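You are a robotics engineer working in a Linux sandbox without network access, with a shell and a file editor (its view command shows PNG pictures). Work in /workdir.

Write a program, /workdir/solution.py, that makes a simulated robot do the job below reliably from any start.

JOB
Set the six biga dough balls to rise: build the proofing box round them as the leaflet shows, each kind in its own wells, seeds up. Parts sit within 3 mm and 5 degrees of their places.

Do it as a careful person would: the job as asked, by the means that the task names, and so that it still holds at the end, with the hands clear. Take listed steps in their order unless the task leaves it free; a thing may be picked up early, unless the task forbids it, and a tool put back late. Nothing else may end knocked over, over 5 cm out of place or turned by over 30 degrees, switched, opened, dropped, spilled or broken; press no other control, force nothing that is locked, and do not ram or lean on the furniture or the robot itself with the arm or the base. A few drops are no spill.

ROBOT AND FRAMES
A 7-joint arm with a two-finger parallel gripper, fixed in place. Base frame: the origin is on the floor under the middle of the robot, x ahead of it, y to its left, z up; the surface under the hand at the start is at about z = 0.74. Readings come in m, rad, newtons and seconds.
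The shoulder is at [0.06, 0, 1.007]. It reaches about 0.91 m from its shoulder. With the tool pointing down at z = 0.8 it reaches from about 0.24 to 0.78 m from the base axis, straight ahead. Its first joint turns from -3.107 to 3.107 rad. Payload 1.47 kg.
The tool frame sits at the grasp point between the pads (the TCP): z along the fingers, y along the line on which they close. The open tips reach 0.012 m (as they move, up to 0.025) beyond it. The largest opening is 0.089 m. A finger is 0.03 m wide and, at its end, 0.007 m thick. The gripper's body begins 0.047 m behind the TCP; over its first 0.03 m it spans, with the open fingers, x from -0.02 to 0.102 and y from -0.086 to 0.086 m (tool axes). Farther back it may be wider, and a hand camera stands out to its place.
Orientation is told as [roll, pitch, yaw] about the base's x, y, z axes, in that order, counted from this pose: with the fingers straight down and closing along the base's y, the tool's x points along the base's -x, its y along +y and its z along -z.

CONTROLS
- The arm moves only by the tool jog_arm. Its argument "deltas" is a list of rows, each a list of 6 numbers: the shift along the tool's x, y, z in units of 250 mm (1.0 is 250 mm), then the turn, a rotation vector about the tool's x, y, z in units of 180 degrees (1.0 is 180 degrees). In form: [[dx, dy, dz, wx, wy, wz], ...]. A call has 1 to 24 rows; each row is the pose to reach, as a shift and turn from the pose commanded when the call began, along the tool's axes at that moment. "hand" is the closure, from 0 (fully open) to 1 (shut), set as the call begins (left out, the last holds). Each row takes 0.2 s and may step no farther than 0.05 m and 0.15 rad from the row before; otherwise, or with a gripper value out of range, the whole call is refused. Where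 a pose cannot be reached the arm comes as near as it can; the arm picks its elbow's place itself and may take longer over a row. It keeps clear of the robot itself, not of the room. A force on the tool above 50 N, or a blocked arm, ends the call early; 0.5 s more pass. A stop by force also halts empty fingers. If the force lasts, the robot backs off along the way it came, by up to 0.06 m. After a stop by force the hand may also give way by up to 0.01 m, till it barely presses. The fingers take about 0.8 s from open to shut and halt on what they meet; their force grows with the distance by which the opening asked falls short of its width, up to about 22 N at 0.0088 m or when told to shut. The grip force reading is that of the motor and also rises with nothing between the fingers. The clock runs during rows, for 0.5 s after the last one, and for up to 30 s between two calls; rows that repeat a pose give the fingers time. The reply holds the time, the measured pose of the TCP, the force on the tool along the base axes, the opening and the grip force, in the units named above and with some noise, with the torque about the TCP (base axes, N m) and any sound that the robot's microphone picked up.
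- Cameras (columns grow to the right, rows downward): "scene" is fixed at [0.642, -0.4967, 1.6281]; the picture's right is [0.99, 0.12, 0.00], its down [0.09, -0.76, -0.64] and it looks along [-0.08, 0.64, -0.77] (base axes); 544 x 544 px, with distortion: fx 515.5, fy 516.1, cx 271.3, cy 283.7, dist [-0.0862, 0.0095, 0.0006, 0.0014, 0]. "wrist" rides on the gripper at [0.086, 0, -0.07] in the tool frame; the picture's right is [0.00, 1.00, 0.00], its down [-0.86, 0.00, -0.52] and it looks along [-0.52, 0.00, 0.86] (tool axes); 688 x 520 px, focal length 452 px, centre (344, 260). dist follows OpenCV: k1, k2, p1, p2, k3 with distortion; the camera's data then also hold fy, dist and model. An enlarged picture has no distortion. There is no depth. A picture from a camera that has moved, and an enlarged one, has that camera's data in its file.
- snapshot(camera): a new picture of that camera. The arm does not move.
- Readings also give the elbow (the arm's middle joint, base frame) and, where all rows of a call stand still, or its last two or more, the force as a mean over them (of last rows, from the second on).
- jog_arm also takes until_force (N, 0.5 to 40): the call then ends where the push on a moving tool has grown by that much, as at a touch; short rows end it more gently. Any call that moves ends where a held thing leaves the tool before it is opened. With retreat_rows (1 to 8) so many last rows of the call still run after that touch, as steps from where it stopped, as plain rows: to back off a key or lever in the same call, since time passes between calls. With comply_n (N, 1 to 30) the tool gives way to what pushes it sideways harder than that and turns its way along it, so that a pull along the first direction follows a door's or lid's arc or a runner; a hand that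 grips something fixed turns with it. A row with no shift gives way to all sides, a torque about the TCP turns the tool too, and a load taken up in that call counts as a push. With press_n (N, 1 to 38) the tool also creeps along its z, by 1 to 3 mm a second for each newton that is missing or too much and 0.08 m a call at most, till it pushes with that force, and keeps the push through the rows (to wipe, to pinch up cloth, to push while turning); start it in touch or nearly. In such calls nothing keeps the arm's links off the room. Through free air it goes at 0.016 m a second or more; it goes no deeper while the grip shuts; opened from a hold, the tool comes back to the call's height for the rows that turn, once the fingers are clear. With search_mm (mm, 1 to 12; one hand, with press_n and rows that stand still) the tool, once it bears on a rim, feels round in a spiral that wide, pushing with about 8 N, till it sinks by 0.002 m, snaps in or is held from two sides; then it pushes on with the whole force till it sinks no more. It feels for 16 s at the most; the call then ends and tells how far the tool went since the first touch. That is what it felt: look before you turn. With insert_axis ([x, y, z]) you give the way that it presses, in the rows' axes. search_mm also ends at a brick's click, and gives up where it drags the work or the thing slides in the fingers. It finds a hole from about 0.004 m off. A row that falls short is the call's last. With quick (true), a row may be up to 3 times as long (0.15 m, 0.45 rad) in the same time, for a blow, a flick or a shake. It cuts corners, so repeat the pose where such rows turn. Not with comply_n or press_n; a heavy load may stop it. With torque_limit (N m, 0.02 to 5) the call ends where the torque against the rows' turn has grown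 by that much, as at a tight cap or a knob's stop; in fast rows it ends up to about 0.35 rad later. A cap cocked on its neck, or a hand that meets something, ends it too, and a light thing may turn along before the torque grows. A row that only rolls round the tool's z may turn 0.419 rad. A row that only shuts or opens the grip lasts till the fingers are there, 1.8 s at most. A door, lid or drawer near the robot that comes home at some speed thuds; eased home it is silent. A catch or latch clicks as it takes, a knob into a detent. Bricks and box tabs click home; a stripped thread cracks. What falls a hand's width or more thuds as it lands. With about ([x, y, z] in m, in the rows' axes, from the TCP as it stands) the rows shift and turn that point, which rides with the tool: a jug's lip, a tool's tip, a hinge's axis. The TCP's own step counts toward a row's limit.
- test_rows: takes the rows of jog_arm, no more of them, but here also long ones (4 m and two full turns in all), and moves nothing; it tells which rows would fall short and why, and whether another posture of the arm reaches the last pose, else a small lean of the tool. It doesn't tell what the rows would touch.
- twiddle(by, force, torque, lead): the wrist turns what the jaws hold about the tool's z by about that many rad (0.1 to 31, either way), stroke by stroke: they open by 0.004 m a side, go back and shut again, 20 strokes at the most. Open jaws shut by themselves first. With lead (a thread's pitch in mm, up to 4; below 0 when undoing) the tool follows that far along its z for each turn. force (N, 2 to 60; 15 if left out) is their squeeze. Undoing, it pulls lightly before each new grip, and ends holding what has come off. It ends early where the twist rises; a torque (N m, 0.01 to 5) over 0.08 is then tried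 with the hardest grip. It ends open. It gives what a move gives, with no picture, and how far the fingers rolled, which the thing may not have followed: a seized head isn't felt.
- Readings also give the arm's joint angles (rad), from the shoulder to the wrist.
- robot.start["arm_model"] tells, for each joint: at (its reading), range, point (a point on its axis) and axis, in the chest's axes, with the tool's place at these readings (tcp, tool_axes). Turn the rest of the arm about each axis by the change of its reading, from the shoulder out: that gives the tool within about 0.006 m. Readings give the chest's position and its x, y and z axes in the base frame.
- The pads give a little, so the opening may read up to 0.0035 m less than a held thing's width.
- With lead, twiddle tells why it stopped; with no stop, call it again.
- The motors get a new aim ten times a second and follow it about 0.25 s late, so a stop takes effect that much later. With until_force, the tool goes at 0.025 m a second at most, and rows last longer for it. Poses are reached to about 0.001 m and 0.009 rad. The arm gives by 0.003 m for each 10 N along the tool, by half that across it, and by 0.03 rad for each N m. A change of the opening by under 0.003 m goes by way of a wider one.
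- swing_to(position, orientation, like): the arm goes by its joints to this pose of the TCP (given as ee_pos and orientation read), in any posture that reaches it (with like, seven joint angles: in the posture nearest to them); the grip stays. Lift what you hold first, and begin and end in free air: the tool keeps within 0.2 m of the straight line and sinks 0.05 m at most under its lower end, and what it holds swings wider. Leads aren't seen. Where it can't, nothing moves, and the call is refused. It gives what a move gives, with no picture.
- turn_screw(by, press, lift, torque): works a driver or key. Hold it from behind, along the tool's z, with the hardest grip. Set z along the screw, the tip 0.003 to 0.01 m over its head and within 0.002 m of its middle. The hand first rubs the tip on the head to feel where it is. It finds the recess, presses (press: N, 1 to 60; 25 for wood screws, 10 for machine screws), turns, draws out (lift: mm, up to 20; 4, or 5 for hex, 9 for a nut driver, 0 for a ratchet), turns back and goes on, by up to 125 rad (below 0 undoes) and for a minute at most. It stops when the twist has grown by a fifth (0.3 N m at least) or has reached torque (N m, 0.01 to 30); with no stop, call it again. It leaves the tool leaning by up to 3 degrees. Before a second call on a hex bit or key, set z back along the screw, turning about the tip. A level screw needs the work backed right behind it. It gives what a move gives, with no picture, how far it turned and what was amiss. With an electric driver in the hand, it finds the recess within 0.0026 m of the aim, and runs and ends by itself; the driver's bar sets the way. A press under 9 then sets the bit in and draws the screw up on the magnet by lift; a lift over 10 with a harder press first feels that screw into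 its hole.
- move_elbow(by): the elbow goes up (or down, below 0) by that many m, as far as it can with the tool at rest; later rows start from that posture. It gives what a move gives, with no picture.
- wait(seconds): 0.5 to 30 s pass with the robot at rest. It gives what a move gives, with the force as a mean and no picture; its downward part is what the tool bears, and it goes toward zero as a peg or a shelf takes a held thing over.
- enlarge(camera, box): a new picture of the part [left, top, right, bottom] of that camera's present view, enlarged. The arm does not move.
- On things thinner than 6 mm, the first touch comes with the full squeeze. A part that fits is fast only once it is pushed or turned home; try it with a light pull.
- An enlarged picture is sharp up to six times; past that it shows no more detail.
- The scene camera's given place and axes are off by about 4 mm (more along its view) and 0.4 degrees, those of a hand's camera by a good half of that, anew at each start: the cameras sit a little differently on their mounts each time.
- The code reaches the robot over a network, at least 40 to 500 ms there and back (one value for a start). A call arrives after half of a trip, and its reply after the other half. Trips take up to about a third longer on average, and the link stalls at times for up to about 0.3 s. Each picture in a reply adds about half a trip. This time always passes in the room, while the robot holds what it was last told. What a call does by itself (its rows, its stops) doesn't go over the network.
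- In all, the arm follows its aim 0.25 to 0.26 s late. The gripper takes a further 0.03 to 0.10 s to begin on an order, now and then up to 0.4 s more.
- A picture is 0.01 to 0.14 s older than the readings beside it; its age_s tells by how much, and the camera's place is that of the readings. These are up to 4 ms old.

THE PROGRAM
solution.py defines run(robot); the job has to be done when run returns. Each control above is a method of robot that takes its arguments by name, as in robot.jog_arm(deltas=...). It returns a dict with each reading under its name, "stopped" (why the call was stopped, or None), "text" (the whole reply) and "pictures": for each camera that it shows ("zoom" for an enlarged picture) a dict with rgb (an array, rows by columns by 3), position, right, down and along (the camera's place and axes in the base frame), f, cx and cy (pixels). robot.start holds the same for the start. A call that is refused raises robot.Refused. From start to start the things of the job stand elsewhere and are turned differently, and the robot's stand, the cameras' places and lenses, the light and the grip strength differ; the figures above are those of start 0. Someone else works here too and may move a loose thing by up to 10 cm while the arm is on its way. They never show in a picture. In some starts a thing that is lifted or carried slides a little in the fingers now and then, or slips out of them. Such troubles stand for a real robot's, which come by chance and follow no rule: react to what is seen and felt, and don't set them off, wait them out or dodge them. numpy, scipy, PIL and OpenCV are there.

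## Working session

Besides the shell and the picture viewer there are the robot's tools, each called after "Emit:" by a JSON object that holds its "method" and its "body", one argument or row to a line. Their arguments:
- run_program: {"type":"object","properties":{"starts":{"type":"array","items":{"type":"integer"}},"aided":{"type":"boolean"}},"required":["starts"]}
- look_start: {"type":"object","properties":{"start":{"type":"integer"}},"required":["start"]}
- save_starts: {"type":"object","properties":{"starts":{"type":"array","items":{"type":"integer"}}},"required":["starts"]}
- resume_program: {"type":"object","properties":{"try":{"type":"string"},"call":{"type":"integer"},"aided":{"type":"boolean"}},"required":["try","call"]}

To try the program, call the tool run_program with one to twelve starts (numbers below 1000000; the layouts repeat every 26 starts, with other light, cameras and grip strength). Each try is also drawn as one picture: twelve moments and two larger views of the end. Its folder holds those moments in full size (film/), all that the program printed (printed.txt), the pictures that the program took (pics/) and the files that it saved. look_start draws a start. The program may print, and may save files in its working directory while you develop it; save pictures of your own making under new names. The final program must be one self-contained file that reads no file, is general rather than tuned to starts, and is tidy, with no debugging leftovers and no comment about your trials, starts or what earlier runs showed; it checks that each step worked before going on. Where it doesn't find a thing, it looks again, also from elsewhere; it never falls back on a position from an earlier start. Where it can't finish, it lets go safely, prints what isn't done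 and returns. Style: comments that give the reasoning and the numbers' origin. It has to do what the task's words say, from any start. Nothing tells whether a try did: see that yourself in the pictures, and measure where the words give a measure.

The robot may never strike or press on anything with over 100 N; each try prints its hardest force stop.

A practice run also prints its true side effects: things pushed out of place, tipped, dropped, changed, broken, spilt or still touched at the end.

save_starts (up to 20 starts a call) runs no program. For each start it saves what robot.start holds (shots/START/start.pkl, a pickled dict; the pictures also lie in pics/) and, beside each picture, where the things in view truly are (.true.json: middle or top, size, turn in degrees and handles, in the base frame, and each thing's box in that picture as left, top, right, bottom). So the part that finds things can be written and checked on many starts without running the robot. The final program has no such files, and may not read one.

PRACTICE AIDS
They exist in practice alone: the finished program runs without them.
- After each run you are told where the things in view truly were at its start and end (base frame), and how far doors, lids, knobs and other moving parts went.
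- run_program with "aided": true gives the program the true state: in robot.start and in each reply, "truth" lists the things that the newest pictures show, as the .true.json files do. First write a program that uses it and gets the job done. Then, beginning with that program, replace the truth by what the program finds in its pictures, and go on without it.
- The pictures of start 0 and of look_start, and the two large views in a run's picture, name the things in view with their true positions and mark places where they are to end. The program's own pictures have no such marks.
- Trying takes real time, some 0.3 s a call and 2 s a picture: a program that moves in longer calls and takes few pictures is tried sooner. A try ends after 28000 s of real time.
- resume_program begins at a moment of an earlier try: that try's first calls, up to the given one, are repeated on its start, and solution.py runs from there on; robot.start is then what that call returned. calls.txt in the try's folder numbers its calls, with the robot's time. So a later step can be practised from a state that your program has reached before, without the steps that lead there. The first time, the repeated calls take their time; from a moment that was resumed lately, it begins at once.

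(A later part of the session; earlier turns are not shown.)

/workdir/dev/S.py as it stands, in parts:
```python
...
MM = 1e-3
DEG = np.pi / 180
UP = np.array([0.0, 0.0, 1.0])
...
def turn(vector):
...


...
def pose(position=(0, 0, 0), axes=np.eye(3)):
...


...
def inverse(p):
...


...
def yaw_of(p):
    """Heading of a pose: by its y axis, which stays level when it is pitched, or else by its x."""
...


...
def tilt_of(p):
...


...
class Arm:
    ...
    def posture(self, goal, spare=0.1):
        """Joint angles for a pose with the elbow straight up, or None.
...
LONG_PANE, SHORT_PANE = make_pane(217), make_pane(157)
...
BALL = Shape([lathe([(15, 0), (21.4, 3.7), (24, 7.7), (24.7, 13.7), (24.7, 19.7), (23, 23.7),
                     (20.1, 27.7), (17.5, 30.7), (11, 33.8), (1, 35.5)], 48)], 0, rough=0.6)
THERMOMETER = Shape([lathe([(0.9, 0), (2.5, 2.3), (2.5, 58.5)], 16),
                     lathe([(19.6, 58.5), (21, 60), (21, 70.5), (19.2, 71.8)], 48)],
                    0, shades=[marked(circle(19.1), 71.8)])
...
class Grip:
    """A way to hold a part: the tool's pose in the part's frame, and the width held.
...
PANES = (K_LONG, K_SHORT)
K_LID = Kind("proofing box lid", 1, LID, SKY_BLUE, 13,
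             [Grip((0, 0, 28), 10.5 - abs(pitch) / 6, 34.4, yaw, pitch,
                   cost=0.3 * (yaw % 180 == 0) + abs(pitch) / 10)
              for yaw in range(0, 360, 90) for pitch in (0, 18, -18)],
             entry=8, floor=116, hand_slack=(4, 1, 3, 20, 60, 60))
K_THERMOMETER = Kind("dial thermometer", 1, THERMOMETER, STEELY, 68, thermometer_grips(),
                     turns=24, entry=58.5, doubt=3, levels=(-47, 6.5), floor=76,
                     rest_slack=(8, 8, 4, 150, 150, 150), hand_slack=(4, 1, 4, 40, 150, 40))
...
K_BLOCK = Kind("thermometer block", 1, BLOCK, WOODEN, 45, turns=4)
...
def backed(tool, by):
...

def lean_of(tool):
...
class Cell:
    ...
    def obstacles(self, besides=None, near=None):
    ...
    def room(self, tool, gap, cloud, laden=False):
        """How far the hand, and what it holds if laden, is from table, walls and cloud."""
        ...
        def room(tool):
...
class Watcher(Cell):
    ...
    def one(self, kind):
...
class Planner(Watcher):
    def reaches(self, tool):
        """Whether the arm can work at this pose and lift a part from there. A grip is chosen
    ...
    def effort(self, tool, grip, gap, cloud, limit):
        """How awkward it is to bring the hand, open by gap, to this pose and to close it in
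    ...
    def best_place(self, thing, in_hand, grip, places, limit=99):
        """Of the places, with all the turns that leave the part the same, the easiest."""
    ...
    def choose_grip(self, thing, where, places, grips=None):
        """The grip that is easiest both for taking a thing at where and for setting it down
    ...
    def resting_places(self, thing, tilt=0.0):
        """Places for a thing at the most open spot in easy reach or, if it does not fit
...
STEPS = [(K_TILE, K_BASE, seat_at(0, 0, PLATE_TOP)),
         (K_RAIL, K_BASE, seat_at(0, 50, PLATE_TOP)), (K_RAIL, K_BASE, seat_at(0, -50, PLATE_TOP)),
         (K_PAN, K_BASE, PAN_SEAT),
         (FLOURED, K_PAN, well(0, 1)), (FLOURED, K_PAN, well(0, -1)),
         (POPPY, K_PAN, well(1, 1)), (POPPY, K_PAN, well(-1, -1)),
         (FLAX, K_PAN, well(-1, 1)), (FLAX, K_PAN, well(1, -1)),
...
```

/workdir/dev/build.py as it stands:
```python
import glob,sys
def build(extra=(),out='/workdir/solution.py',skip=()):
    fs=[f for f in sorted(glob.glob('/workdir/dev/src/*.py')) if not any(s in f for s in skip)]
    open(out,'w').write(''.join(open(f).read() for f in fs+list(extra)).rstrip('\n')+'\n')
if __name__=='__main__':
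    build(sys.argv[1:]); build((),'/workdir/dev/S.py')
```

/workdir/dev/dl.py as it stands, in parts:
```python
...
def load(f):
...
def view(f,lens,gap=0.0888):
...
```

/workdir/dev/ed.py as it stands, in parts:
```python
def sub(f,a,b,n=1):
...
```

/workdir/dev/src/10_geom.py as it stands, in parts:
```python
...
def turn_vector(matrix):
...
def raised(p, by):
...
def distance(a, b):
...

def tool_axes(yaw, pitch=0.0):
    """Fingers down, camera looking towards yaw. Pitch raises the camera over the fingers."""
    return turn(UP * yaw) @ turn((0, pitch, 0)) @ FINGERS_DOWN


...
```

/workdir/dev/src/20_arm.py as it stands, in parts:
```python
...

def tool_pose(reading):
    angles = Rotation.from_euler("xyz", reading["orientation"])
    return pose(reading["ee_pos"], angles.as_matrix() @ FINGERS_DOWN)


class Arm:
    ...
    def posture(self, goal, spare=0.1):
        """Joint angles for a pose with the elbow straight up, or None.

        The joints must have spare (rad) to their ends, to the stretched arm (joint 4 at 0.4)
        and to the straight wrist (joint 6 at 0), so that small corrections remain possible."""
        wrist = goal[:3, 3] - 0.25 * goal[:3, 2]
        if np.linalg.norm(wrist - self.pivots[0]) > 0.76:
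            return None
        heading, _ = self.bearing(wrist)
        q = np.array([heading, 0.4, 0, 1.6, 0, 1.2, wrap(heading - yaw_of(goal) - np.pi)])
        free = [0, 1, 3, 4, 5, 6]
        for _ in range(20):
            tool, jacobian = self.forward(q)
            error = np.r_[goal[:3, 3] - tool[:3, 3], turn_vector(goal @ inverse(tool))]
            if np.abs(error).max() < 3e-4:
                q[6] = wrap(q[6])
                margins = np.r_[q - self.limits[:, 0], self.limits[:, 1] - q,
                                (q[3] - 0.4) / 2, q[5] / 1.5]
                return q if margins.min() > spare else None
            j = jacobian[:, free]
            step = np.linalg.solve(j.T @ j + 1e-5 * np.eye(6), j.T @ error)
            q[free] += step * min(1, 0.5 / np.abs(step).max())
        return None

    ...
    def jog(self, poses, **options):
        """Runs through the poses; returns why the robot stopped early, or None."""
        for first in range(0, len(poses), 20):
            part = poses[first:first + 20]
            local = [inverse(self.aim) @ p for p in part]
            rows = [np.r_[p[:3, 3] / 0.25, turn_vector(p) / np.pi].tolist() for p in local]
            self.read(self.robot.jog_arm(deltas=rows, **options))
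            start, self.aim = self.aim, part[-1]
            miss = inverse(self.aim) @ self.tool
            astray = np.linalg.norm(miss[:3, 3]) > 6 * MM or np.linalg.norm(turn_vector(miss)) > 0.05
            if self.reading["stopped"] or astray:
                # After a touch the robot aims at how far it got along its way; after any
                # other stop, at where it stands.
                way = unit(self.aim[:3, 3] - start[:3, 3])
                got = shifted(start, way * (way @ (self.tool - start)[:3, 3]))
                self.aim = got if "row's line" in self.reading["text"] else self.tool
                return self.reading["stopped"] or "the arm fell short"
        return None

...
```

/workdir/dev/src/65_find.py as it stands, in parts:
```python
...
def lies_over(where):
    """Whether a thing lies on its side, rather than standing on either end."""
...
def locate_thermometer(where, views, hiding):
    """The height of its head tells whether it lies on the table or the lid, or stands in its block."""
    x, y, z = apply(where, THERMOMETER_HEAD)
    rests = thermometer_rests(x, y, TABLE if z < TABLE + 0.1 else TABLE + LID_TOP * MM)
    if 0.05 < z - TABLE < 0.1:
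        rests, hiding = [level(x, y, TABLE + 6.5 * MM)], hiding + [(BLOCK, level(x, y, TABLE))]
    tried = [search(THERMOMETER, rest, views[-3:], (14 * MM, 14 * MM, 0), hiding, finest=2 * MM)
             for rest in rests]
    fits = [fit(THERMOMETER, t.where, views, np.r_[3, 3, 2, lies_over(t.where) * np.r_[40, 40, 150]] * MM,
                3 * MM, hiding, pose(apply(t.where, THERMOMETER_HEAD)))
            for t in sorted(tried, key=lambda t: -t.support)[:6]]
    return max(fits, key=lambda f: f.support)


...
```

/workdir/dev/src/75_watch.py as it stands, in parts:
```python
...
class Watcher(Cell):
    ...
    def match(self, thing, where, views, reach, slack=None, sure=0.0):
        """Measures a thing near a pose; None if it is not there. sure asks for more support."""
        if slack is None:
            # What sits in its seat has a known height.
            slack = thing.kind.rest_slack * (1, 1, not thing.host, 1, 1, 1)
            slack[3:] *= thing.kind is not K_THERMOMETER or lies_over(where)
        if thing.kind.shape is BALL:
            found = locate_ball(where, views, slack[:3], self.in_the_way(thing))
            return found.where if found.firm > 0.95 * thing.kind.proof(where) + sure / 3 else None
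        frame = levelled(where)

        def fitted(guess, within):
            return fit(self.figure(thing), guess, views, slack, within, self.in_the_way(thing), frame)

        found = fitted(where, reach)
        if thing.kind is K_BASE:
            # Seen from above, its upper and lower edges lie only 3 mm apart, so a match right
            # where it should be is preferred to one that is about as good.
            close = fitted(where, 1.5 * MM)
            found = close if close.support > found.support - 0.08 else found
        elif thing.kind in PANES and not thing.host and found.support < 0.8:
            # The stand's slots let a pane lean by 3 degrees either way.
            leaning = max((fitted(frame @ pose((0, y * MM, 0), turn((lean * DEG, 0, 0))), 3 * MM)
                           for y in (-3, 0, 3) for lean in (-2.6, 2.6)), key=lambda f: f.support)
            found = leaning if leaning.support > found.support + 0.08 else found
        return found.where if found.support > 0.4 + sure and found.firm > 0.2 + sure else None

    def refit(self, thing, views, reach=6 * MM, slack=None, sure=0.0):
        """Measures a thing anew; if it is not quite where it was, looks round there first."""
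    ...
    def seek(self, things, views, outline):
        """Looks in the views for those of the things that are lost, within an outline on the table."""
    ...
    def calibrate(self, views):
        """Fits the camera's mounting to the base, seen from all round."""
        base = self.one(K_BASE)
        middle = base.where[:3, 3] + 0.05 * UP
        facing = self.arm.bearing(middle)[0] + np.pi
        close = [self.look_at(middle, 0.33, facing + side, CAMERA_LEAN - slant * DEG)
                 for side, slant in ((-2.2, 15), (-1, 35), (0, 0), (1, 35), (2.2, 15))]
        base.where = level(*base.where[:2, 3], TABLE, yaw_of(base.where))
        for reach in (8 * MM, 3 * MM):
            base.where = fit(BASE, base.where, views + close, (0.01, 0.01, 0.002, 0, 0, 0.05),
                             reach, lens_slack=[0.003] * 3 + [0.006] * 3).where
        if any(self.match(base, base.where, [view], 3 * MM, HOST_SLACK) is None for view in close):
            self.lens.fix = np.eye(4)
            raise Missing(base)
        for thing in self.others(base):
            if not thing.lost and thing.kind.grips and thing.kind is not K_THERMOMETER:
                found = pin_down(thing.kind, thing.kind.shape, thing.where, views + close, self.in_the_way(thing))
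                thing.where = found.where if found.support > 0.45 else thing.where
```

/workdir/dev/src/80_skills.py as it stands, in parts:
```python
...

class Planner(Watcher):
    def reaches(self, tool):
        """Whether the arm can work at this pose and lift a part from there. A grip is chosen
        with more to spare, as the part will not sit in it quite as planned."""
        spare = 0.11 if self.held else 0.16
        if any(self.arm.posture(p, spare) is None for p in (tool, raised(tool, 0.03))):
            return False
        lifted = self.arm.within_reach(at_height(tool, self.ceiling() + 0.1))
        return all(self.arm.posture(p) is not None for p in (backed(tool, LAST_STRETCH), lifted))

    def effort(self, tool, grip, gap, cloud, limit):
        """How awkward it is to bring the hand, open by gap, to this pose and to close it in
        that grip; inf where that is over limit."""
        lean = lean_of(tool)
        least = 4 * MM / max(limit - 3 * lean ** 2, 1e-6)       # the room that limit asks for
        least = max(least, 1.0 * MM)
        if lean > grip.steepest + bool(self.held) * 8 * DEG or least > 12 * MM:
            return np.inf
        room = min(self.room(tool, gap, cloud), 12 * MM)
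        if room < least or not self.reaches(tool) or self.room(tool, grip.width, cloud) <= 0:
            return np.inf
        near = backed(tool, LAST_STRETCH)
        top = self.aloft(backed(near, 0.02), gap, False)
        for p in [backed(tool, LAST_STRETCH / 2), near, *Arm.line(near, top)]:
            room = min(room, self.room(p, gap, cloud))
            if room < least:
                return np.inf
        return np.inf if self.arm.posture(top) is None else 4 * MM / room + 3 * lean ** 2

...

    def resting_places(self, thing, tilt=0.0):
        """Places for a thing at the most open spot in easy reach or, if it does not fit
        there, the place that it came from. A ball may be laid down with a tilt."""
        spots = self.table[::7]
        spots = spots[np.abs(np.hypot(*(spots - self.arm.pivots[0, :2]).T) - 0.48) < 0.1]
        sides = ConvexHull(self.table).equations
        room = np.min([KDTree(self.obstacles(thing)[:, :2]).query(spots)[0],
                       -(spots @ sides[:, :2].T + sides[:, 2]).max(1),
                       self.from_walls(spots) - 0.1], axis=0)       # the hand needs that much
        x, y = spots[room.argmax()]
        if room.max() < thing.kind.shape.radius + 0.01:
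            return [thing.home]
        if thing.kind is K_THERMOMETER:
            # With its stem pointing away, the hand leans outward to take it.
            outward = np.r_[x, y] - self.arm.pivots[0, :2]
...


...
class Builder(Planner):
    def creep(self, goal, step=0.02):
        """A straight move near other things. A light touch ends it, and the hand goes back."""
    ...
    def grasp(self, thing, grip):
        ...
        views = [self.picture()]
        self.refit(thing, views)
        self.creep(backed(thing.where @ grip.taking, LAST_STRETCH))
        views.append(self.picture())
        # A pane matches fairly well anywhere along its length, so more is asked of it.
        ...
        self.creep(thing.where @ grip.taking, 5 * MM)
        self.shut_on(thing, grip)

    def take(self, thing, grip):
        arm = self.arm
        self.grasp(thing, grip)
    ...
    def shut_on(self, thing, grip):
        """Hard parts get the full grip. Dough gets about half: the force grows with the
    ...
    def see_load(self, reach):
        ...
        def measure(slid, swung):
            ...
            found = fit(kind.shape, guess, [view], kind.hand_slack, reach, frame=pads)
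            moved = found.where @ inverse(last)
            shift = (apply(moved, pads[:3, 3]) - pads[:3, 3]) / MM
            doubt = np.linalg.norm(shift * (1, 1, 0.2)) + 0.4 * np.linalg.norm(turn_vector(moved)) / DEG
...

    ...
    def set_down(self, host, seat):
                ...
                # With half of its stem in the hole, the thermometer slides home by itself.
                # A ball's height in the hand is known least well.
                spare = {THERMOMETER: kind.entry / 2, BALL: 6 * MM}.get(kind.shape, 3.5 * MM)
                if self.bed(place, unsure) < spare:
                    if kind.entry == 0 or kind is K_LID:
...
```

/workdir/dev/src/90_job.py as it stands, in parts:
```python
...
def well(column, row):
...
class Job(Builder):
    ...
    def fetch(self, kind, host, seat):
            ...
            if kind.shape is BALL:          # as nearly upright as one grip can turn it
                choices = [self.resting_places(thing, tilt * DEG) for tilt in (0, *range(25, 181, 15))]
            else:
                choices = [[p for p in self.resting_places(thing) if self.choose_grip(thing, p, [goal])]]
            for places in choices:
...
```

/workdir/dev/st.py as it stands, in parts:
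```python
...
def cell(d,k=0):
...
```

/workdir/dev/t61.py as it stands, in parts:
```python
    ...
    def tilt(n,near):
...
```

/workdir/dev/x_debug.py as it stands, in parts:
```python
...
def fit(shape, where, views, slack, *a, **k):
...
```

```bash
cd /workdir; cat dev/lg.sh; grep -n "=====\|TROUBLE" runs/037_start239/log.txt | tail -20; dev/lg.sh 037_start239 490 560 | grep -v "search THERM\|cand" | cut -c1-200 | head -90
```

```text
#!/bin/bash
# lg.sh RUN from to : compact log between two call numbers
awk -v a=$2 -v b=$3 '/^#/{n=substr($1,2)+0} n>=a&&n<=b' runs/$1*/log.txt | grep -v snapshot | sed -E "s/jog_arm/j/; s/ q3 [-0-9.]*//; s/\{'hand': ([0-9.]{1,5})[0-9]*\}/h\1/; s/\{'until_force': ([0-9.]*)\}/u\1/; s/stopped in row ([0-9]*): the force.*/TOUCH\1/" | cut -c1-${4:-150}
747:===== 5 floured dough ball after call 166
853:===== 6 poppy seed dough ball after call 201
907:===== 7 poppy seed dough ball after call 232
964:TROUBLE the poppy seed dough ball lies 2.3 mm off
1010:===== 8 flax seed dough ball after call 293
1062:===== 9 flax seed dough ball after call 323
1121:===== 10 long side pane after call 357
1168:===== 11 long side pane after call 383
1218:===== 12 short side pane after call 411
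1231:TROUBLE a move ended early (stopped in row 1: the held thing left the tool; the commanded pose is now the measured one)
1302:===== 13 short side pane after call 454
1349:===== 14 proofing box lid after call 480
1396:===== 15 dial thermometer after call 509
1580:TROUBLE there is no way to take the dial thermometer
1675:TROUBLE the hand touched something on its way
1762:TROUBLE there is no way to take the dial thermometer
1847:TROUBLE there is no way to take the dial thermometer
1932:TROUBLE there is no way to take the dial thermometer
2017:TROUBLE there is no way to take the dial thermometer
2112:TROUBLE the hand touched something on its way
  fit LID [490.] d [0.09,-0.5,0.46] [2.33,-4.41,2.71] sup 0.91 0.87 at [186.38,409.3,873.49] -43.21
#491 893.8 j 20  [281.,328.1,915.9] F [-0.2,-0.4,-2.] [-0.04,0.02,-0.03] gap 34.2/24N 
#492 898.4 j 20  [377.9,244.8,915.5] F [0.,-0.3,-2.5] [0.,0.,0.02] gap 34.2/25N 
#493 900.4 j 7  [404.4,221.1,916.] F [0.4,-0.1,-2.4] [0.02,0.01,0.02] gap 34.2/25N 
  fit LID [494.] d [-0.23,-0.21,-0.62] [-1.18,-0.07,0.74] sup 0.92 0.88 at [404.75,220.62,873.8] -40.16
  fit BASE [494.] d [-0.4,0.4,0.] [0.,0.,-2.96] sup 0.65 0.44 at [436.58,259.61,740.07] -40.18
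  fit BASE [494.] d [-0.4,0.4,0.] [0.,0.,-2.97] sup 0.65 0.44 at [436.58,259.6,740.07] -40.18
#495 902.2 j 3  [436.8,260.6,915.4] F [0.1,-0.5,-3.] [0.04,0.03,0.] gap 34.2/25N 
#496 903.4 j 2 u4 [436.7,260.3,905.1] F [0.7,-0.1,-2.3] [0.,-0.01,-0.02] gap 34.2/25N 
  fit LID [497.] d [0.13,0.14,0.61] [0.82,-1.27,-2.2] sup 0.92 0.87 at [436.89,259.49,862.29] -40.14
settle [-0.31,0.11,0.77] [2.83,-1.19,-0.7]
#498 904.8 j 3  [436.8,260.4,905.2] F [0.2,-0.3,-2.4] [-0.03,-0.03,0.] gap 34.2/25N 
#499 907.0 j 8 u3 [436.2,260.,897.9] F [0.1,-0.1,-2.5] [0.03,0.04,0.] gap 34.2/25N 
#500 908.1 j 3  [436.3,260.,898.1] F [-0.3,0.1,-3.1] [-0.03,0.01,-0.01] gap 34.2/25N 
entry False [-0.5,0.4,-0.7,0.,0.04,-0.01] 0.03056 -2.774
swung 0
#501 910.4 j 9 u3 [436.6,260.3,893.1] F [0.7,-1.,-2.3] [0.01,-0.04,0.] gap 34.2/25N TOUCH9
left 0.2262
centre [-0.21,0.11,-0.]
#502 911.4 j 1 h0.567 [436.7,260.3,893.3] F [-0.4,0.,-0.2] [0.,0.01,-0.03] gap 38.8/0N 
#503 913.0 j 5  [436.4,260.8,933.2] F [-0.5,-0.7,-0.1] [-0.02,-0.01,0.] gap 38.3/0N 
#505 914.5 j 1 h0.0 [436.4,260.8,933.] F [0.6,0.5,0.9] [-0.02,-0.01,0.04] gap 88.7/0N 
#506 917.2 swing_to 0  [457.4,246.1,1047.1] F [0.5,-0.4,0.1] [0.01,0.,0.] gap 88.7/0N 
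#508 921.0 swing_to 0  [430.6,283.6,1046.4] F [0.7,-1.1,0.2] [0.,-0.01,0.02] gap 88.7/0N 
  fit BASE [507.,509.] d [-0.,-0.51,0.] [0.,0.,-0.3] sup 0.98 0.94 at [436.25,259.21,740.07] -40.20
  fit BASE [507.,509.] d [-0.,-0.51,0.] [0.,0.,-0.3] sup 0.98 0.94 at [436.25,259.21,740.07] -40.20
  fit LID [507.,509.] d [0.42,0.5,0.39] [0.66,-0.33,1.15] sup 0.94 0.85 at [436.89,259.32,850.46] -40.13
check [0.42,0.5,0.39] 0.06606 0.0425
===== 15 dial thermometer after call 509
#510 924.2 swing_to 0  [819.2,-21.8,996.3] F [0.1,0.,0.2] [-0.04,0.02,-0.02] gap 88.7/0N 
#512 925.6 swing_to 0  [841.4,-23.4,998.4] F [0.3,0.9,0.] [-0.02,-0.01,-0.04] gap 88.7/0N 
  fit THERMOMETER [511.,513.] d [-0.37,1.21,-0.4] [0.,0.,0.] sup 0.66 0.56 at [857.63,-20.79,811.1] -0.00
  fit THERMOMETER [511.,513.] d [0.26,-0.67,-0.32] [-37.49,-0.02,-35.52] sup 0.32 0.22 at [858.44,32.31,739.29] -92.03
  fit THERMOMETER [511.,513.] d [-0.36,0.01,0.07] [-47.15,11.02,51.33] sup 0.33 0.36 at [866.35,31.44,739.01] -102.06
  fit THERMOMETER [511.,513.] d [-0.73,-0.15,-0.17] [-3.61,-2.03,-16.98] sup 0.27 0.25 at [842.33,31.75,741.5] -75.97
  fit THERMOMETER [511.,513.] d [-0.89,-0.61,-0.04] [4.93,-0.28,-2.95] sup 0.34 0.39 at [853.31,32.38,761.28] -90.17
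  fit THERMOMETER [511.,513.] d [-1.24,-0.14,-0.23] [12.24,-4.,-25.43] sup 0.42 0.40 at [869.17,32.2,761.6] -106.46
  fit THERMOMETER [511.,513.] d [-0.61,-2.03,0.3] [1.11,1.49,61.05] sup 0.20 0.25 at [859.98,-172.4,742.15] -161.50
  fit THERMOMETER [511.,513.] d [-0.89,0.46,0.] [-0.32,0.98,-5.67] sup 0.10 0.14 at [863.99,-173.07,760.94] -165.33
  fit THERMOMETER [511.,513.] d [0.76,-0.95,0.15] [0.85,2.88,29.78] sup 0.10 0.16 at [864.49,-185.09,741.89] -178.29
  fit THERMOMETER [511.,513.] d [0.07,1.23,-0.35] [8.77,-0.14,-8.03] sup 0.15 0.41 at [779.55,-247.77,760.08] 89.54
  fit THERMOMETER [511.,513.] d [0.75,-0.59,0.08] [0.09,-0.6,42.84] sup 0.09 0.10 at [867.69,-185.8,761.12] -177.55
  fit THERMOMETER [511.,513.] d [-0.06,-0.37,0.06] [-3.47,0.61,-22.21] sup 0.17 0.37 at [780.56,-252.24,742.19] 88.73
  fit THERMOMETER [511.,513.] d [2.28,-0.43,-0.07] [-1.26,-5.18,-1.9] sup 0.06 0.04 at [848.07,89.43,742.17] 164.89
  fit THERMOMETER [511.,513.] d [-0.03,-0.12,0.03] [-0.68,-0.61,-4.33] sup 0.02 0.04 at [825.5,61.97,742.] 134.75
  fit THERMOMETER [511.,513.] d [-0.43,0.18,0.05] [0.08,0.35,-9.34] sup 0.04 0.04 at [832.81,74.77,741.94] 149.46
  fit THERMOMETER [511.,513.] d [1.21,0.26,0.01] [0.14,1.47,0.94] sup 0.08 0.09 at [850.01,89.5,760.92] 165.05
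  fit THERMOMETER [511.,513.] d [0.83,-0.61,-0.07] [0.81,1.53,-16.45] sup 0.05 0.05 at [842.58,77.97,760.82] 149.06
  fit THERMOMETER [511.,513.] d [-0.44,0.36,0.03] [-0.58,-0.62,-11.05] sup 0.02 0.05 at [827.01,59.9,761.09] 134.37
  fit THERMOMETER [511.,513.] d [-0.27,0.31,-0.32] [0.,0.,0.] sup 0.41 0.45 at [861.73,-23.69,746.18] -0.00
  fit THERMOMETER [511.] d [-0.18,-1.48,0.52] [0.,0.,0.] sup 0.07 0.14 at [723.82,-237.48,747.02] -0.00
  fit THERMOMETER [511.,513.] d [-1.31,0.91,-0.1] [0.,0.,0.] sup 0.16 0.28 at [808.69,-165.09,746.4] -0.00
FOUND dial thermometer [857.63,-20.79,811.1] -0 180
TROUBLE there is no way to take the dial thermometer
#514 951.5 swing_to 0  [241.8,336.6,1175.3] F [-0.1,-0.7,0.3] [0.01,0.02,0.02] gap 88.7/0N 
#516 953.1 swing_to 0  [354.5,244.5,1176.1] F [0.3,0.3,0.1] [0.04,-0.01,-0.03] gap 88.7/0N 
#518 955.4 swing_to 0  [423.1,119.1,1175.8] F [1.,0.9,0.3] [-0.02,0.03,0.02] gap 88.7/0N 
#520 956.9 swing_to 0  [442.,-24.7,1175.8] F [-0.3,-0.6,-0.6] [0.02,-0.01,-0.05] gap 88.7/0N 
#522 959.8 swing_to 0  [680.3,-41.,1176.5] F [-0.5,0.,-0.1] [0.01,0.,-0.04] gap 88.7/0N 
#524 961.6 swing_to 0  [651.1,194.2,1176.4] F [0.4,-0.1,0.7] [0.02,0.02,0.01] gap 88.7/0N 
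#526 964.2 swing_to 0  [539.8,397.4,1175.3] F [0.,0.8,-0.1] [0.,-0.02,0.] gap 88.7/0N 
#528 966.1 swing_to 0  [356.7,546.4,1175.3] F [0.8,-0.7,0.] [-0.01,0.04,0.] gap 88.7/0N 
#530 969.3 swing_to 0  [104.5,380.1,1175.6] F [0.7,-0.2,-0.2] [0.01,0.01,0.] gap 88.7/0N 
  fit BASE [515.,517.,519.,521.,523.,525.,527.,529.,531.] d [-0.44,0.4,2.01] [0.,0.,-0.2] sup 0.72 0.74 at [436.17,259.8,742.08] -40.21
  fit BASE [515.,517.,519.,521.,523.,525.,527.,529.,531.] d [-0.,-0.05,0.23] [0.,0.,0.27] sup 0.72 0.72 at [436.13,259.76,742.31] -40.20
  fit LEAFLET [517.,525.,527.,529.] d [-0.,2.19,0.] [0.,0.,1.42] sup 0.64 0.50 at [708.09,482.07,740.36] -49.55
  fit LEAFLET [517.,525.,527.,529.] d [0.,-0.,0.] [0.,0.,-0.01] sup 0.64 0.49 at [708.08,482.07,740.36] -49.55
  search LEAFLET [517.,525.,527.,529.] d [0.,0.,0.] sup 0.68 0.65 at [708.08,482.07,740.36]
  fit LEAFLET [517.,525.,527.,529.] d [-0.06,-0.65,4.9] [0.,0.,0.19] sup 0.80 0.50 at [707.55,481.7,745.26] -49.54
  fit LEAFLET [517.,525.,527.,529.] d [-0.02,-0.15,0.63] [0.,0.,0.03] sup 0.79 0.50 at [707.42,481.61,745.89] -49.54
  fit BOARD [517.,519.,521.,523.,525.] d [0.11,2.29,3.68] [0.,0.,-0.7] sup 0.95 0.89 at [612.35,-38.32,740.16] -42.04
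  fit BOARD [517.,519.,521.,523.,525.] d [-0.04,0.03,0.24] [0.,0.,0.03] sup 0.95 0.91 at [612.33,-38.28,740.4] -42.04
  fit BLOCK [523.,525.] d [1.96,0.21,3.43] [0.,0.,11.09] sup 1.00 0.99 at [864.95,50.72,740.78] 43.93
  fit BLOCK [523.,525.] d [-0.26,0.26,1.27] [0.,0.,-6.] sup 1.00 1.00 at [864.58,50.73,742.05] 43.59
  fit THERMOMETER [523.,525.] d [1.12,-0.38,-1.1] [0.,0.,0.] sup 0.75 0.81 at [858.74,-23.17,810.4] -0.00
  fit THERMOMETER [523.,525.] d [-0.52,0.59,0.07] [9.79,10.49,-60.06] sup 0.41 0.38 at [893.9,-66.25,741.1] 131.56
  fit THERMOMETER [523.,525.] d [-0.95,1.02,-0.29] [10.1,-3.36,3.69] sup 0.36 0.33 at [871.26,51.07,761.4] -104.79
  fit THERMOMETER [523.,525.] d [0.22,-0.11,-0.34] [15.17,-0.82,21.34] sup 0.44 0.33 at [852.46,48.07,761.64] -88.78
  fit THERMOMETER [523.,525.] d [-1.51,-0.29,0.35] [5.37,-2.26,-34.04] sup 0.42 0.40 at [868.18,32.15,742.62] -106.95
  fit THERMOMETER [523.,525.] d [-0.06,-0.19,1.48] [0.95,-1.31,83.92] sup 0.37 0.37 at [911.53,-47.28,743.44] 154.81
lay 180 72 54
#532 996.8 j 1 h0.414 [104.6,380.1,1175.7] F [0.5,0.1,-0.5] [0.,0.03,-0.01] gap 52.0/0N 
#533 1000.6 swing_to 0  [750.6,-129.8,932.] F [-0.4,-0.1,0.7] [0.,0.02,-0.01] gap 52.0/0N 
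  fit THERMOMETER [534.] d [-0.43,0.71,0.73] [0.,0.,0.] sup 0.78 0.75 at [858.31,-22.47,811.13] -0.00
#535 1009.3 j 11 u4 [824.5,-56.2,791.9] F [0.2,0.2,-0.1] [0.01,-0.02,0.02] gap 52.0/0N 
  fit THERMOMETER [534.,536.] d [2.66,2.38,-8.58] [0.,0.,0.] sup 0.71 0.69 at [860.98,-20.09,802.55] -0.00
#537 1012.3 j 12 u4 [847.3,-34.7,765.3] F [-0.5,0.6,0.7] [-0.03,0.05,0.04] gap 52.0/0N TOUCH11
#538 1013.9 j 5  [824.7,-56.4,791.7] F [-0.5,-0.3,0.1] [0.02,0.,0.02] gap 52.0/0N 
TROUBLE the hand touched something on its way
#539 1016.3 j 9  [755.2,-125.4,931.2] F [1.2,0.3,0.6] [-0.02,0.,0.] gap 52.0/0N 
```

```bash
cd /workdir/dev; cat > t100.py <<'E'
from st import *
c=cell('/workdir/runs/037_start239',15)
t=c.one(K_THERMOMETER); print(t.where[:3,3], tilt_of(t.where)/DEG, c.one(K_BLOCK).where[:3,3], c.walls)
t.where=pose((0.8576,-0.0208,0.8118),turn((0,np.pi,0)))
cloud=c.obstacles(t,t.where)
for lean in (45,50,54,58,62,66):
  out=[]
  for yaw in range(0,360,5):
    heading = turn(UP * yaw * DEG)
    o, up = 16 * np.cos(lean * DEG) - 5, 16 * np.sin(lean * DEG) + 2
    g=Grip(heading @ (o, 0, 71.8 - up), 0, 42, yaw, lean - 180, cost=2.5)
    tool=t.where@g.taking
    if c.arm.posture(tool,0.1) is not None:
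        out.append((yaw, c.arm.posture(tool,0.16) is not None, c.reaches(tool), round(c.room(tool,g.coming,cloud)/MM,1), round(c.room(tool,g.width,cloud)/MM,1)))
  print(lean,out)
E
python3 t100.py; grep -n "def hand_boxes" -A22 src/*.py
```

```text
[ 0.86 -0.02  0.81] 180.0 [0.86 0.05 0.74] [[-0.71 -0.71  0.99]
 [ 0.71 -0.71  0.43]]
45 [(125, False, False, np.float64(3.0), np.float64(2.0)), (130, True, True, np.float64(3.0), np.float64(2.0)), (135, True, True, np.float64(3.0), np.float64(2.0)), (140, True, True, np.float64(3.0), np.float64(2.0)), (145, True, True, np.float64(3.0), np.float64(2.0)), (150, True, True, np.float64(3.0), np.float64(2.0)), (155, True, True, np.float64(2.2), np.float64(2.0)), (160, True, True, np.float64(0.8), np.float64(2.0)), (165, False, False, np.float64(0.1), np.float64(2.0)), (200, False, False, np.float64(0.0), np.float64(0.0)), (205, True, True, np.float64(0.0), np.float64(0.0)), (210, True, True, np.float64(0.0), np.float64(0.0)), (215, True, True, np.float64(0.0), np.float64(0.0)), (220, True, True, np.float64(0.0), np.float64(0.0)), (225, True, True, np.float64(0.0), np.float64(0.0)), (230, True, True, np.float64(0.0), np.float64(0.0)), (235, True, True, np.float64(0.0), np.float64(0.0))]
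50 [(125, False, False, np.float64(2.9), np.float64(2.0)), (130, True, True, np.float64(2.9), np.float64(2.0)), (135, True, True, np.float64(2.9), np.float64(2.0)), (140, True, True, np.float64(2.9), np.float64(2.0)), (145, True, True, np.float64(2.9), np.float64(2.0)), (150, True, True, np.float64(2.9), np.float64(2.0)), (155, True, True, np.float64(2.9), np.float64(2.0)), (160, True, True, np.float64(2.6), np.float64(2.0)), (165, False, False, np.float64(0.5), np.float64(2.0)), (200, False, False, np.float64(0.0), np.float64(0.0)), (205, True, True, np.float64(0.0), np.float64(0.0)), (210, True, True, np.float64(0.0), np.float64(0.0)), (215, True, True, np.float64(0.0), np.float64(0.0)), (220, True, True, np.float64(0.0), np.float64(0.0)), (225, True, True, np.float64(0.0), np.float64(0.0)), (230, True, True, np.float64(0.0), np.float64(0.0)), (235, True, True, np.float64(0.0), np.float64(0.0))]
54 [(125, False, False, np.float64(2.8), np.float64(2.0)), (130, True, True, np.float64(2.8), np.float64(2.0)), (135, True, True, np.float64(2.8), np.float64(2.0)), (140, True, True, np.float64(2.8), np.float64(2.0)), (145, True, True, np.float64(2.8), np.float64(2.0)), (150, True, True, np.float64(2.8), np.float64(2.0)), (155, True, True, np.float64(2.8), np.float64(2.0)), (160, True, True, np.float64(2.8), np.float64(2.0)), (165, False, False, np.float64(2.7), np.float64(2.0)), (195, False, False, np.float64(0.0), np.float64(0.0)), (200, True, True, np.float64(0.0), np.float64(0.0)), (205, True, True, np.float64(0.0), np.float64(0.0)), (210, True, True, np.float64(0.0), np.float64(0.0)), (215, True, True, np.float64(0.0), np.float64(0.0)), (220, True, True, np.float64(0.0), np.float64(0.0)), (225, True, True, np.float64(0.0), np.float64(0.0)), (230, True, True, np.float64(0.0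), np.float64(0.0)), (235, True, True, np.float64(0.0), np.float64(0.0))]
58 [(125, True, True, np.float64(2.7), np.float64(2.0)), (130, True, True, np.float64(2.7), np.float64(2.0)), (135, True, True, np.float64(2.7), np.float64(2.0)), (140, True, True, np.float64(2.7), np.float64(2.0)), (145, True, True, np.float64(2.7), np.float64(2.0)), (150, True, True, np.float64(2.7), np.float64(2.0)), (155, True, True, np.float64(2.7), np.float64(2.0)), (160, True, True, np.float64(2.7), np.float64(2.0)), (165, True, True, np.float64(2.7), np.float64(2.0)), (170, False, False, np.float64(1.7), np.float64(2.0)), (195, False, False, np.float64(0.0), np.float64(0.0)), (200, True, True, np.float64(0.0), np.float64(0.0)), (205, True, True, np.float64(0.0), np.float64(0.0)), (210, True, True, np.float64(0.0), np.float64(0.0)), (215, True, True, np.float64(0.0), np.float64(0.0)), (220, True, True, np.float64(0.0), np.float64(0.0)), (225, True, True, np.float64(0.0), np.float64(0.0)), (230, True, True, np.float64(0.0), np.float64(0.0)), (235, True, True, np.float64(0.0), np.float64(0.0))]
62 [(125, True, True, np.float64(2.7), np.float64(2.0)), (130, True, True, np.float64(2.7), np.float64(2.0)), (135, True, True, np.float64(2.7), np.float64(2.0)), (140, True, True, np.float64(2.7), np.float64(2.0)), (145, True, True, np.float64(2.7), np.float64(2.0)), (150, True, True, np.float64(2.7), np.float64(2.0)), (155, True, True, np.float64(2.7), np.float64(2.0)), (160, True, True, np.float64(2.7), np.float64(2.0)), (165, True, True, np.float64(2.7), np.float64(2.0)), (170, True, True, np.float64(2.7), np.float64(2.0)), (195, True, True, np.float64(0.0), np.float64(0.0)), (200, True, True, np.float64(0.0), np.float64(0.0)), (205, True, True, np.float64(0.0), np.float64(0.0)), (210, True, True, np.float64(0.0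), np.float64(0.0)), (215, True, True, np.float64(0.0), np.float64(0.0)), (220, True, True, np.float64(0.0), np.float64(0.0)), (225, True, True, np.float64(0.0), np.float64(0.0)), (230, True, True, np.float64(0.0), np.float64(0.0)), (235, True, True, np.float64(0.0), np.float64(0.0))]
66 [(125, False, False, np.float64(2.6), np.float64(2.0)), (130, True, True, np.float64(2.6), np.float64(2.0)), (135, True, True, np.float64(2.6), np.float64(2.0)), (140, True, True, np.float64(2.6), np.float64(2.0)), (145, True, True, np.float64(2.6), np.float64(2.0)), (150, True, True, np.float64(0.9), np.float64(0.9)), (155, True, True, np.float64(0.5), np.float64(0.5)), (160, True, True, np.float64(0.5), np.float64(0.5)), (165, True, True, np.float64(0.7), np.float64(0.7)), (170, True, True, np.float64(0.5), np.float64(0.5)), (195, True, True, np.float64(0.0), np.float64(0.7)), (200, True, True, np.float64(0.0), np.float64(0.0)), (205, True, True, np.float64(0.0), np.float64(0.0)), (210, True, True, np.float64(0.0), np.float64(0.0)), (215, True, True, np.float64(0.0), np.float64(0.0)), (220, True, True, np.float64(0.0), np.float64(0.0)), (225, True, True, np.float64(0.0), np.float64(0.0)), (230, True, True, np.float64(0.0), np.float64(0.0)), (235, True, True, np.float64(0.0), np.float64(0.0))]
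src/50_vision.py:5:def hand_boxes(gap):
src/50_vision.py-6-    """The hand as (low corner, high corner) boxes in the tool frame, in m."""
src/50_vision.py-7-    g, tip = gap / 2 / MM, tip_depth(gap) / MM
src/50_vision.py-8-    spread = 52 + 34 * gap / FULL_GAP
src/50_vision.py-9-    boxes = []
src/50_vision.py-10-    for s in (1, -1):
src/50_vision.py-11-        boxes += [((-16, 16), (s * g, s * (g + 7.5)), (tip - 41, tip)),             # pad
src/50_vision.py-12-                  ((-9, 9), (s * g, s * (g + 14.5)), (tip - 41, tip - 8.5)),        # its back
src/50_vision.py-13-                  ((-14, 14), (s * g, s * (g + 19)), (tip - 56, tip - 40)),         # knuckle
src/50_vision.py-14-                  ((-10, 10), (s * g, s * (g + 36)), (-60, tip - 52))]              # link
src/50_vision.py-15-    boxes += [((-10, 10), (-spread, spread), (-95, tip - 59)),                      # outer links
src/50_vision.py-16-              ((-28, 28), (-53, 53), (-100, -47)), ((-42, 42), (-55, 55), (-290, -100)),
src/50_vision.py-17-              ((28, 112), (-15, 15), (-128, -66)),                                  # camera
src/50_vision.py-18-              ((-56, -28), (-18, 18), (-124, -83))]                                 # rear box
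src/50_vision.py-19-    return np.sort(np.array(boxes, float), axis=2).transpose(0, 2, 1) * MM
src/50_vision.py-20-
src/50_vision.py-21-
src/50_vision.py-22-class Lens:
src/50_vision.py-23-    """The correction from a camera's reported pose to its true one, and its colour cast."""
src/50_vision.py-24-
src/50_vision.py-25-    def __init__(self):
src/50_vision.py-26-        self.fix, self.cast = np.eye(4), np.zeros(2, np.float32)
src/50_vision.py-27-
```

```bash
cd /workdir/dev; cat > t101.py <<'E'
from st import *
c=cell('/workdir/runs/037_start239',15)
t=c.one(K_THERMOMETER)
goal=c.one(K_LID).where@STEPS[15][2]
for z in (0.8118,0.8111,0.8104):
  t.where=pose((0.8576,-0.0208,z),turn((0,np.pi,0)))
  rp=c.resting_places(t); print(len(rp), rp[0][:3,3])
  ok=[p for p in rp if c.choose_grip(t,p,[goal])]; print([(round(tilt_of(p)/DEG),round(np.arctan2(p[1,2],p[0,2])/DEG)) for p in ok])
  g=c.choose_grip(t,t.where,ok); print(g and (lean_of(t.where@g.taking)/DEG))
  cloud=c.obstacles(t,t.where)
  for g in t.kind.grips:
    e=c.effort(t.where@g.taking,g,g.coming,cloud,99)
    if e<99: print('  ',round(lean_of(t.where@g.taking)/DEG), round(yaw_of(t.where@g.taking)/DEG), g.cost, round(e,1), c.best_place(t,inverse(g.tool),g,ok)[0])
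E
python3 t101.py; cd ..; grep -n "FOUND dial\|TROUBLE\|^lay" runs/037_start239/log.txt | tail -22
```

```text
8 [0.28 0.4  0.74]
[(72, -165), (72, -135), (72, -105), (72, -75), (90, -165), (90, -135)]
54.00000000000002
   36 -135 2.5 2.5 99
   45 -135 2.5 3.2 99
   54 -135 2.5 4.1 3.7967009002580525
   36 -150 2.5 3.6 99
   45 -150 2.5 3.2 99
   54 -150 2.5 4.1 3.7967009002579717
8 [0.28 0.4  0.74]
[(72, -165), (72, -135), (72, -105), (72, -75), (90, -165), (90, -135)]
54.00000000000002
   36 -135 2.5 2.8 99
   45 -135 2.5 3.6 99
   54 -135 2.5 4.6 3.7967009002580525
   36 -150 2.5 3.8 99
   45 -150 2.5 3.6 99
   54 -150 2.5 4.6 3.7967009002579717
8 [0.28 0.4  0.74]
[(72, -165), (72, -135), (72, -105), (72, -75), (90, -165), (90, -135)]
54.00000000000002
   36 -135 2.5 3.5 99
   45 -135 2.5 4.4 99
   54 -135 2.5 5.5 3.7967009002580525
   36 -150 2.5 3.5 99
   45 -150 2.5 4.4 99
   54 -150 2.5 5.5 3.7967009002579717
394:FOUND dial thermometer [856.71,-22.24,809.9] -0 180
964:TROUBLE the poppy seed dough ball lies 2.3 mm off
1231:TROUBLE a move ended early (stopped in row 1: the held thing left the tool; the commanded pose is now the measured one)
1579:FOUND dial thermometer [857.63,-20.79,811.1] -0 180
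1580:TROUBLE there is no way to take the dial thermometer
1665:lay 180 72 54
1675:TROUBLE the hand touched something on its way
1762:TROUBLE there is no way to take the dial thermometer
1847:TROUBLE there is no way to take the dial thermometer
1932:TROUBLE there is no way to take the dial thermometer
2017:TROUBLE there is no way to take the dial thermometer
2102:lay 180 72 54
2112:TROUBLE the hand touched something on its way
```

```bash
cd /workdir; grep -l "robot's body" runs/*/log.txt; grep -h -B2 "robot's body" runs/037_start256/log.txt | cut -c1-330 | head -12; cd dev; cat > t102.py <<'E'
from st import *
import re
for d in sorted(glob.glob('/workdir/runs/03[47]*')):
    c=cell(d,0); L=pickle.load(open(d+'/log.pkl','rb'))
    r=[]
    for e in L:
        if e[0]=='view':
            q=c.arm.posture(e[2],0.0)
            w=np.linalg.norm(e[2][:3,3]-0.25*e[2][:3,2]-c.arm.pivots[0])
            if q is not None: r.append((round(float(q[3]),2),round(float(w),3),e[1]))
    print(d[-12:],sorted(r)[-4:])
print(c.arm.limits)
E
python3 t102.py
```

```text
runs/037_start256/log.txt
#401 snapshot {'camera': 'wrist'}
  search BALL [399.,401.] d [-0.5,0.5,1.] sup 0.76 0.77 at [348.64,-204.29,754.6]
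#402 848.7 jog_arm 10 {'until_force': 4} [337.6,-162.5,811.7] F [0.3,-0.6,0.2] [0.,0.,0.] gap 57.9/0N q3 0.85  out of reach, approached as far as the arm can: row 3 (row 3: the arm would meet the robot's body; short by 0.007 m and 0.0 rad)
--
#436 snapshot {'camera': 'wrist'}
  search BALL [434.,436.] d [-0.5,0.5,0.5] sup 0.76 0.77 at [348.79,-204.61,753.42]
#437 930.4 jog_arm 10 {'until_force': 4} [340.2,-164.2,808.1] F [-0.1,0.6,0.1] [-0.02,0.02,0.01] gap 58.1/0N q3 0.92  out of reach, approached as far as the arm can: row 3 (row 3: the arm would meet the robot's body; short by 0.005 m and 0.0 rad)
--
#471 snapshot {'camera': 'wrist'}
  search BALL [469.,471.] d [0.5,0.,-0.5] sup 0.76 0.77 at [350.11,-205.17,753.57]
#472 1009.1 jog_arm 11 {'until_force': 4} [336.5,-158.1,817.5] F [0.5,0.,-0.2] [0.04,0.,0.] gap 57.9/0N q3 0.81  out of reach, approached as far as the arm can: row 2 (row 2: the arm would meet the robot's body; short by 0.007 m and 0.0 rad)
#473 1009.9 jog_arm 2  [336.5,-158.1,817.5] F [0.1,0.,-0.5] [0.01,0.03,0.01] gap 57.9/0N q3 0.81  out of reach, approached as far as the arm can: row 1 (row 1: the arm would meet the robot's body; short by 0.003 m and 0.0 rad)
034_start211 [(2.88, 0.283, 197), (2.91, 0.282, 202), (2.95, 0.268, 35), (3.02, 0.241, 224)]
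034_start214 [(2.58, 0.342, 571), (2.62, 0.35, 569), (2.69, 0.296, 594), (2.73, 0.338, 556)]
034_start215 [(2.81, 0.304, 40), (2.82, 0.301, 33), (2.84, 0.288, 254), (2.94, 0.274, 35)]
034_start216 [(2.67, 0.256, 511), (2.7, 0.326, 201), (2.73, 0.336, 33), (2.8, 0.251, 526)]
034_start217 [(2.56, 0.385, 22), (2.63, 0.36, 36), (2.64, 0.358, 29), (2.73, 0.335, 31)]
034_start218 [(2.85, 0.3, 291), (2.87, 0.265, 531), (2.92, 0.249, 543), (2.96, 0.269, 35)]
034_start219 [(2.73, 0.33, 166), (2.78, 0.32, 33), (2.81, 0.305, 163), (2.83, 0.306, 168)]
034_start220 [(2.75, 0.211, 509), (2.81, 0.297, 229), (2.82, 0.31, 35), (2.89, 0.284, 522)]
034_start221 [(2.79, 0.317, 33), (2.79, 0.318, 48), (2.99, 0.258, 202), (3.02, 0.246, 41)]
034_start222 [(2.78, 0.307, 42), (2.79, 0.302, 240), (2.91, 0.28, 37), (2.93, 0.263, 161)]
034_start224 [(2.84, 0.304, 201), (2.9, 0.27, 436), (2.9, 0.285, 37), (2.93, 0.275, 52)]
034_start226 [(2.56, 0.38, 36), (2.57, 0.378, 29), (2.59, 0.377, 168), (2.66, 0.357, 31)]
037_start234 [(2.59, 0.377, 26), (2.69, 0.34, 40), (2.71, 0.336, 33), (2.82, 0.311, 35)]
037_start235 [(2.94, 0.265, 182), (2.95, 0.27, 35), (2.98, 0.251, 184), (3.03, 0.244, 167)]
037_start236 [(2.88, 0.278, 242), (2.93, 0.276, 37), (2.94, 0.274, 112), (3.0, 0.239, 105)]
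037_start239 [(2.64, 0.362, 24), (2.72, 0.339, 33), (2.75, 0.315, 261), (2.83, 0.308, 184)]
037_start249 [(2.88, 0.287, 396), (2.91, 0.281, 33), (2.96, 0.265, 398), (3.02, 0.242, 198)]
037_start251 [(2.72, 0.333, 33), (2.76, 0.319, 177), (2.78, 0.321, 182), (2.82, 0.309, 35)]
037_start253 [(2.59, 0.378, 24), (2.67, 0.348, 38), (2.68, 0.345, 31), (2.78, 0.321, 33)]
037_start255 [(2.82, 0.305, 329), (2.87, 0.296, 33), (2.9, 0.278, 322), (2.95, 0.264, 324)]
037_start256 [(2.95, 0.272, 57), (2.96, 0.216, 576), (2.96, 0.256, 539), (2.97, 0.214, 541)]
037_start258 [(2.72, 0.338, 42), (2.77, 0.31, 210), (2.79, 0.318, 31), (3.01, 0.246, 35)]
[[-3.05  3.05]
 [-2.02  2.06]
 [-3.05  3.05]
 [-0.05  3.16]
 [-3.05  3.05]
 [-1.66  3.11]
 [-3.05  3.05]]
```

```bash
cd /workdir/dev; cat > /tmp/e1.py <<'E'
from ed import *
sub('80_skills.py','''class Planner(Watcher):
    def reaches''','''class Planner(Watcher):
    failed = ()                             # tool poses at which a grasp came to nothing

    def reaches''')
sub('80_skills.py','''        lean = lean_of(tool)
        least = 4 * MM / max(limit - 3 * lean ** 2, 1e-6)       # the room that limit asks for
        least = max(least, 1.0 * MM)
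        if lean > grip.steepest + bool(self.held) * 8 * DEG or least > 12 * MM:
''','''        strain = self.strain(tool)
        least = max(4 * MM / max(limit - strain, 1e-6), 1 * MM)     # the room that limit asks for
        if lean_of(tool) > grip.steepest + bool(self.held) * 8 * DEG or least > 12 * MM:
''')
sub('80_skills.py','4 * MM / room + 3 * lean ** 2','4 * MM / room + strain')
sub('80_skills.py','''    def effort(self''','''    def strain(self, tool):
        """What speaks against a pose: its lean, a wrist so near the shoulder that the arm
        may meet itself, and earlier failures in much the same pose."""
        cramped = max(0.26 - np.linalg.norm(wrist_of(tool) - self.arm.pivots[0]), 0)
        failures = sum(distance(p, tool) < 0.02 and angle_between(p, tool) < 25 * DEG
                       for p in self.failed)
        return 3 * lean_of(tool) ** 2 + 30 * cramped + 2 * failures

    def effort(self''')
sub('10_geom.py','''def tool_axes(''','''def angle_between(a, b):
    return np.linalg.norm(turn_vector(inverse(a) @ b))


def tool_axes(''')
sub('20_arm.py','''def tool_pose(''','''def wrist_of(tool):
    return tool[:3, 3] - 0.25 * tool[:3, 2]


def tool_pose(''')
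sub('20_arm.py','wrist = goal[:3, 3] - 0.25 * goal[:3, 2]','wrist = wrist_of(goal)')
sub('20_arm.py','''            miss = inverse(self.aim) @ self.tool
            astray = np.linalg.norm(miss[:3, 3]) > 6 * MM or np.linalg.norm(turn_vector(miss)) > 0.05
''','''            astray = distance(self.aim, self.tool) > 6 * MM or angle_between(self.aim, self.tool) > 0.05
''')
sub('80_skills.py','''        self.refit(thing, views)
        self.creep(backed(''','''        self.refit(thing, views)
        self.failed += (thing.where @ grip.taking,)
        self.creep(backed(''')
sub('80_skills.py','''        self.shut_on(thing, grip)

    def take''','''        self.shut_on(thing, grip)
        self.failed = self.failed[:-1]

    def take''')
sub('80_skills.py','''    def resting_places(self, thing, tilt=0.0):
        """Places for a thing at the most open spot in easy reach or, if it does not fit
        there, the place that it came from. A ball may be laid down with a tilt."""
''','''    def resting_places(self, thing, tilt=0.0, skip=0):
        """Places for a thing at the most open spot in easy reach, after skip better ones, or,
        if it does not fit there, the place that it came from. A ball may be given a tilt."""
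''')
sub('80_skills.py','''        x, y = spots[room.argmax()]
''','''        for _ in range(skip):
            room[np.hypot(*(spots - spots[room.argmax()]).T) < 0.1] = 0
        x, y = spots[room.argmax()]
''')
sub('90_job.py','''choices = [self.resting_places(thing, tilt * DEG) for tilt in (0, *range(25, 181, 15))]''','''choices = (self.resting_places(thing, tilt * DEG) for tilt in (0, *range(25, 181, 15)))''')
sub('90_job.py','''choices = [[p for p in self.resting_places(thing) if self.choose_grip(thing, p, [goal])]]''','''choices = ([p for p in self.resting_places(thing, skip=skip)
                            if self.choose_grip(thing, p, [goal])] for skip in range(4))''')
sub('75_watch.py','''            # What sits in its seat has a known height.
''','''            # What sits in its seat has a known height, and so has a thermometer on either end.
''')
sub('75_watch.py','slack[3:] *= thing.kind','slack[2:] *= thing.kind')
sub('65_find.py','np.r_[3, 3, 2, lies_over(t.where) * np.r_[40, 40, 150]]','np.r_[3, 3, lies_over(t.where) * np.r_[2, 40, 40, 150]]')
sub('80_skills.py','''            moved = found.where @ inverse(last)
''','''            risen = (found.where @ self.grip.tool @ inverse(view.tool) @ pads - pads)[2, 3]
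            if kind in PANES and risen > 1 * MM:
                # Seen from its top, a pane hardly shows its height; it cannot have slid up.
                found = fit(kind.shape, raised(found.where, -risen), [view],
                            kind.hand_slack * (1, 1, 0, 1, 1, 1), reach, frame=pads)
            moved = found.where @ inverse(last)
''')
sub('80_skills.py','''                # A ball's height in the hand is known least well.
                spare = {THERMOMETER: kind.entry / 2, BALL: 6 * MM}.get(kind.shape, 3.5 * MM)
''','''                # Of balls and panes, the height in the hand is known least well.
                spare = {THERMOMETER: 29, BALL: 6, LONG_PANE: 10, SHORT_PANE: 10}.get(kind.shape, 3.5) * MM
''')
sub('75_watch.py','''                thing.where = found.where if found.support > 0.45 else thing.where
''','''                thing.where = found.where if found.support > 0.45 else thing.where
        if views:
            self.seek(self.things, views, self.table)
''')
E
PYTHONPATH=. python3 /tmp/e1.py; cd ..; python3 dev/build.py dev/x_debug.py dev/x_run.py; grep -n "=====\|TROUBLE" runs/037_start256/log.txt | tail -32; cat dev/res.py
```

```text
629:===== 0 terracotta warming tile after call 52
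671:===== 1 wooden rail after call 75
719:===== 2 wooden rail after call 102
732:TROUBLE a move ended early (stopped in row 7: the held thing left the tool; the commanded pose is now the measured one)
828:===== 3 roll pan after call 144
872:===== 4 floured dough ball after call 168
981:TROUBLE the floured dough ball is not where it was
1288:===== 5 floured dough ball after call 231
1403:===== 6 poppy seed dough ball after call 273
1457:===== 7 poppy seed dough ball after call 304
1512:===== 8 flax seed dough ball after call 336
1538:TROUBLE a move ended early (stopped in row 7: the held thing left the tool; the commanded pose is now the measured one)
1607:===== 9 flax seed dough ball after call 388
1631:TROUBLE the hand touched something on its way
1771:TROUBLE the hand touched something on its way
1899:TROUBLE the hand touched something on its way
2027:TROUBLE the hand touched something on its way
2155:TROUBLE the hand touched something on its way
2283:TROUBLE the hand touched something on its way
2475:===== 10 long side pane after call 652
2616:TROUBLE the long side pane does not go in
2724:TROUBLE the long side pane does not go in
2825:TROUBLE the long side pane does not go in
2940:TROUBLE the long side pane does not go in
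3045:TROUBLE the long side pane does not go in
3142:TROUBLE the long side pane does not go in
import sys,pickle,glob,numpy as np
sys.path.insert(0,'/workdir/dev')
from build import build
d=glob.glob('/workdir/runs/'+sys.argv[1]+'*')[0]; n=int(sys.argv[2]); last=int(sys.argv[3]) if len(sys.argv)>3 else 16
drv=sys.argv[4] if len(sys.argv)>4 else 'dev/x_run.py'
st=[e[1] for e in pickle.load(open(d+'/log.pkl','rb')) if e[0]=='state' and e[1]['n']==n][0]
model=pickle.load(open('/workdir/shots/0/start.pkl','rb'))['arm_model']
open('/tmp/x_state.py','w').write('STATE = pickle.loads(%r)\nMODEL = %r\nLAST = %d\n'%(pickle.dumps(st),model,last))
build(['dev/x_debug.py',drv,'/tmp/x_state.py']); build((),'/workdir/dev/S.py')
print(d,'call',st['call']-1,st['clock'])
```

```bash
cd /workdir; python3 dev/res.py 037_start239 15
```

```text
/workdir/runs/037_start239 call 508 921.0
```

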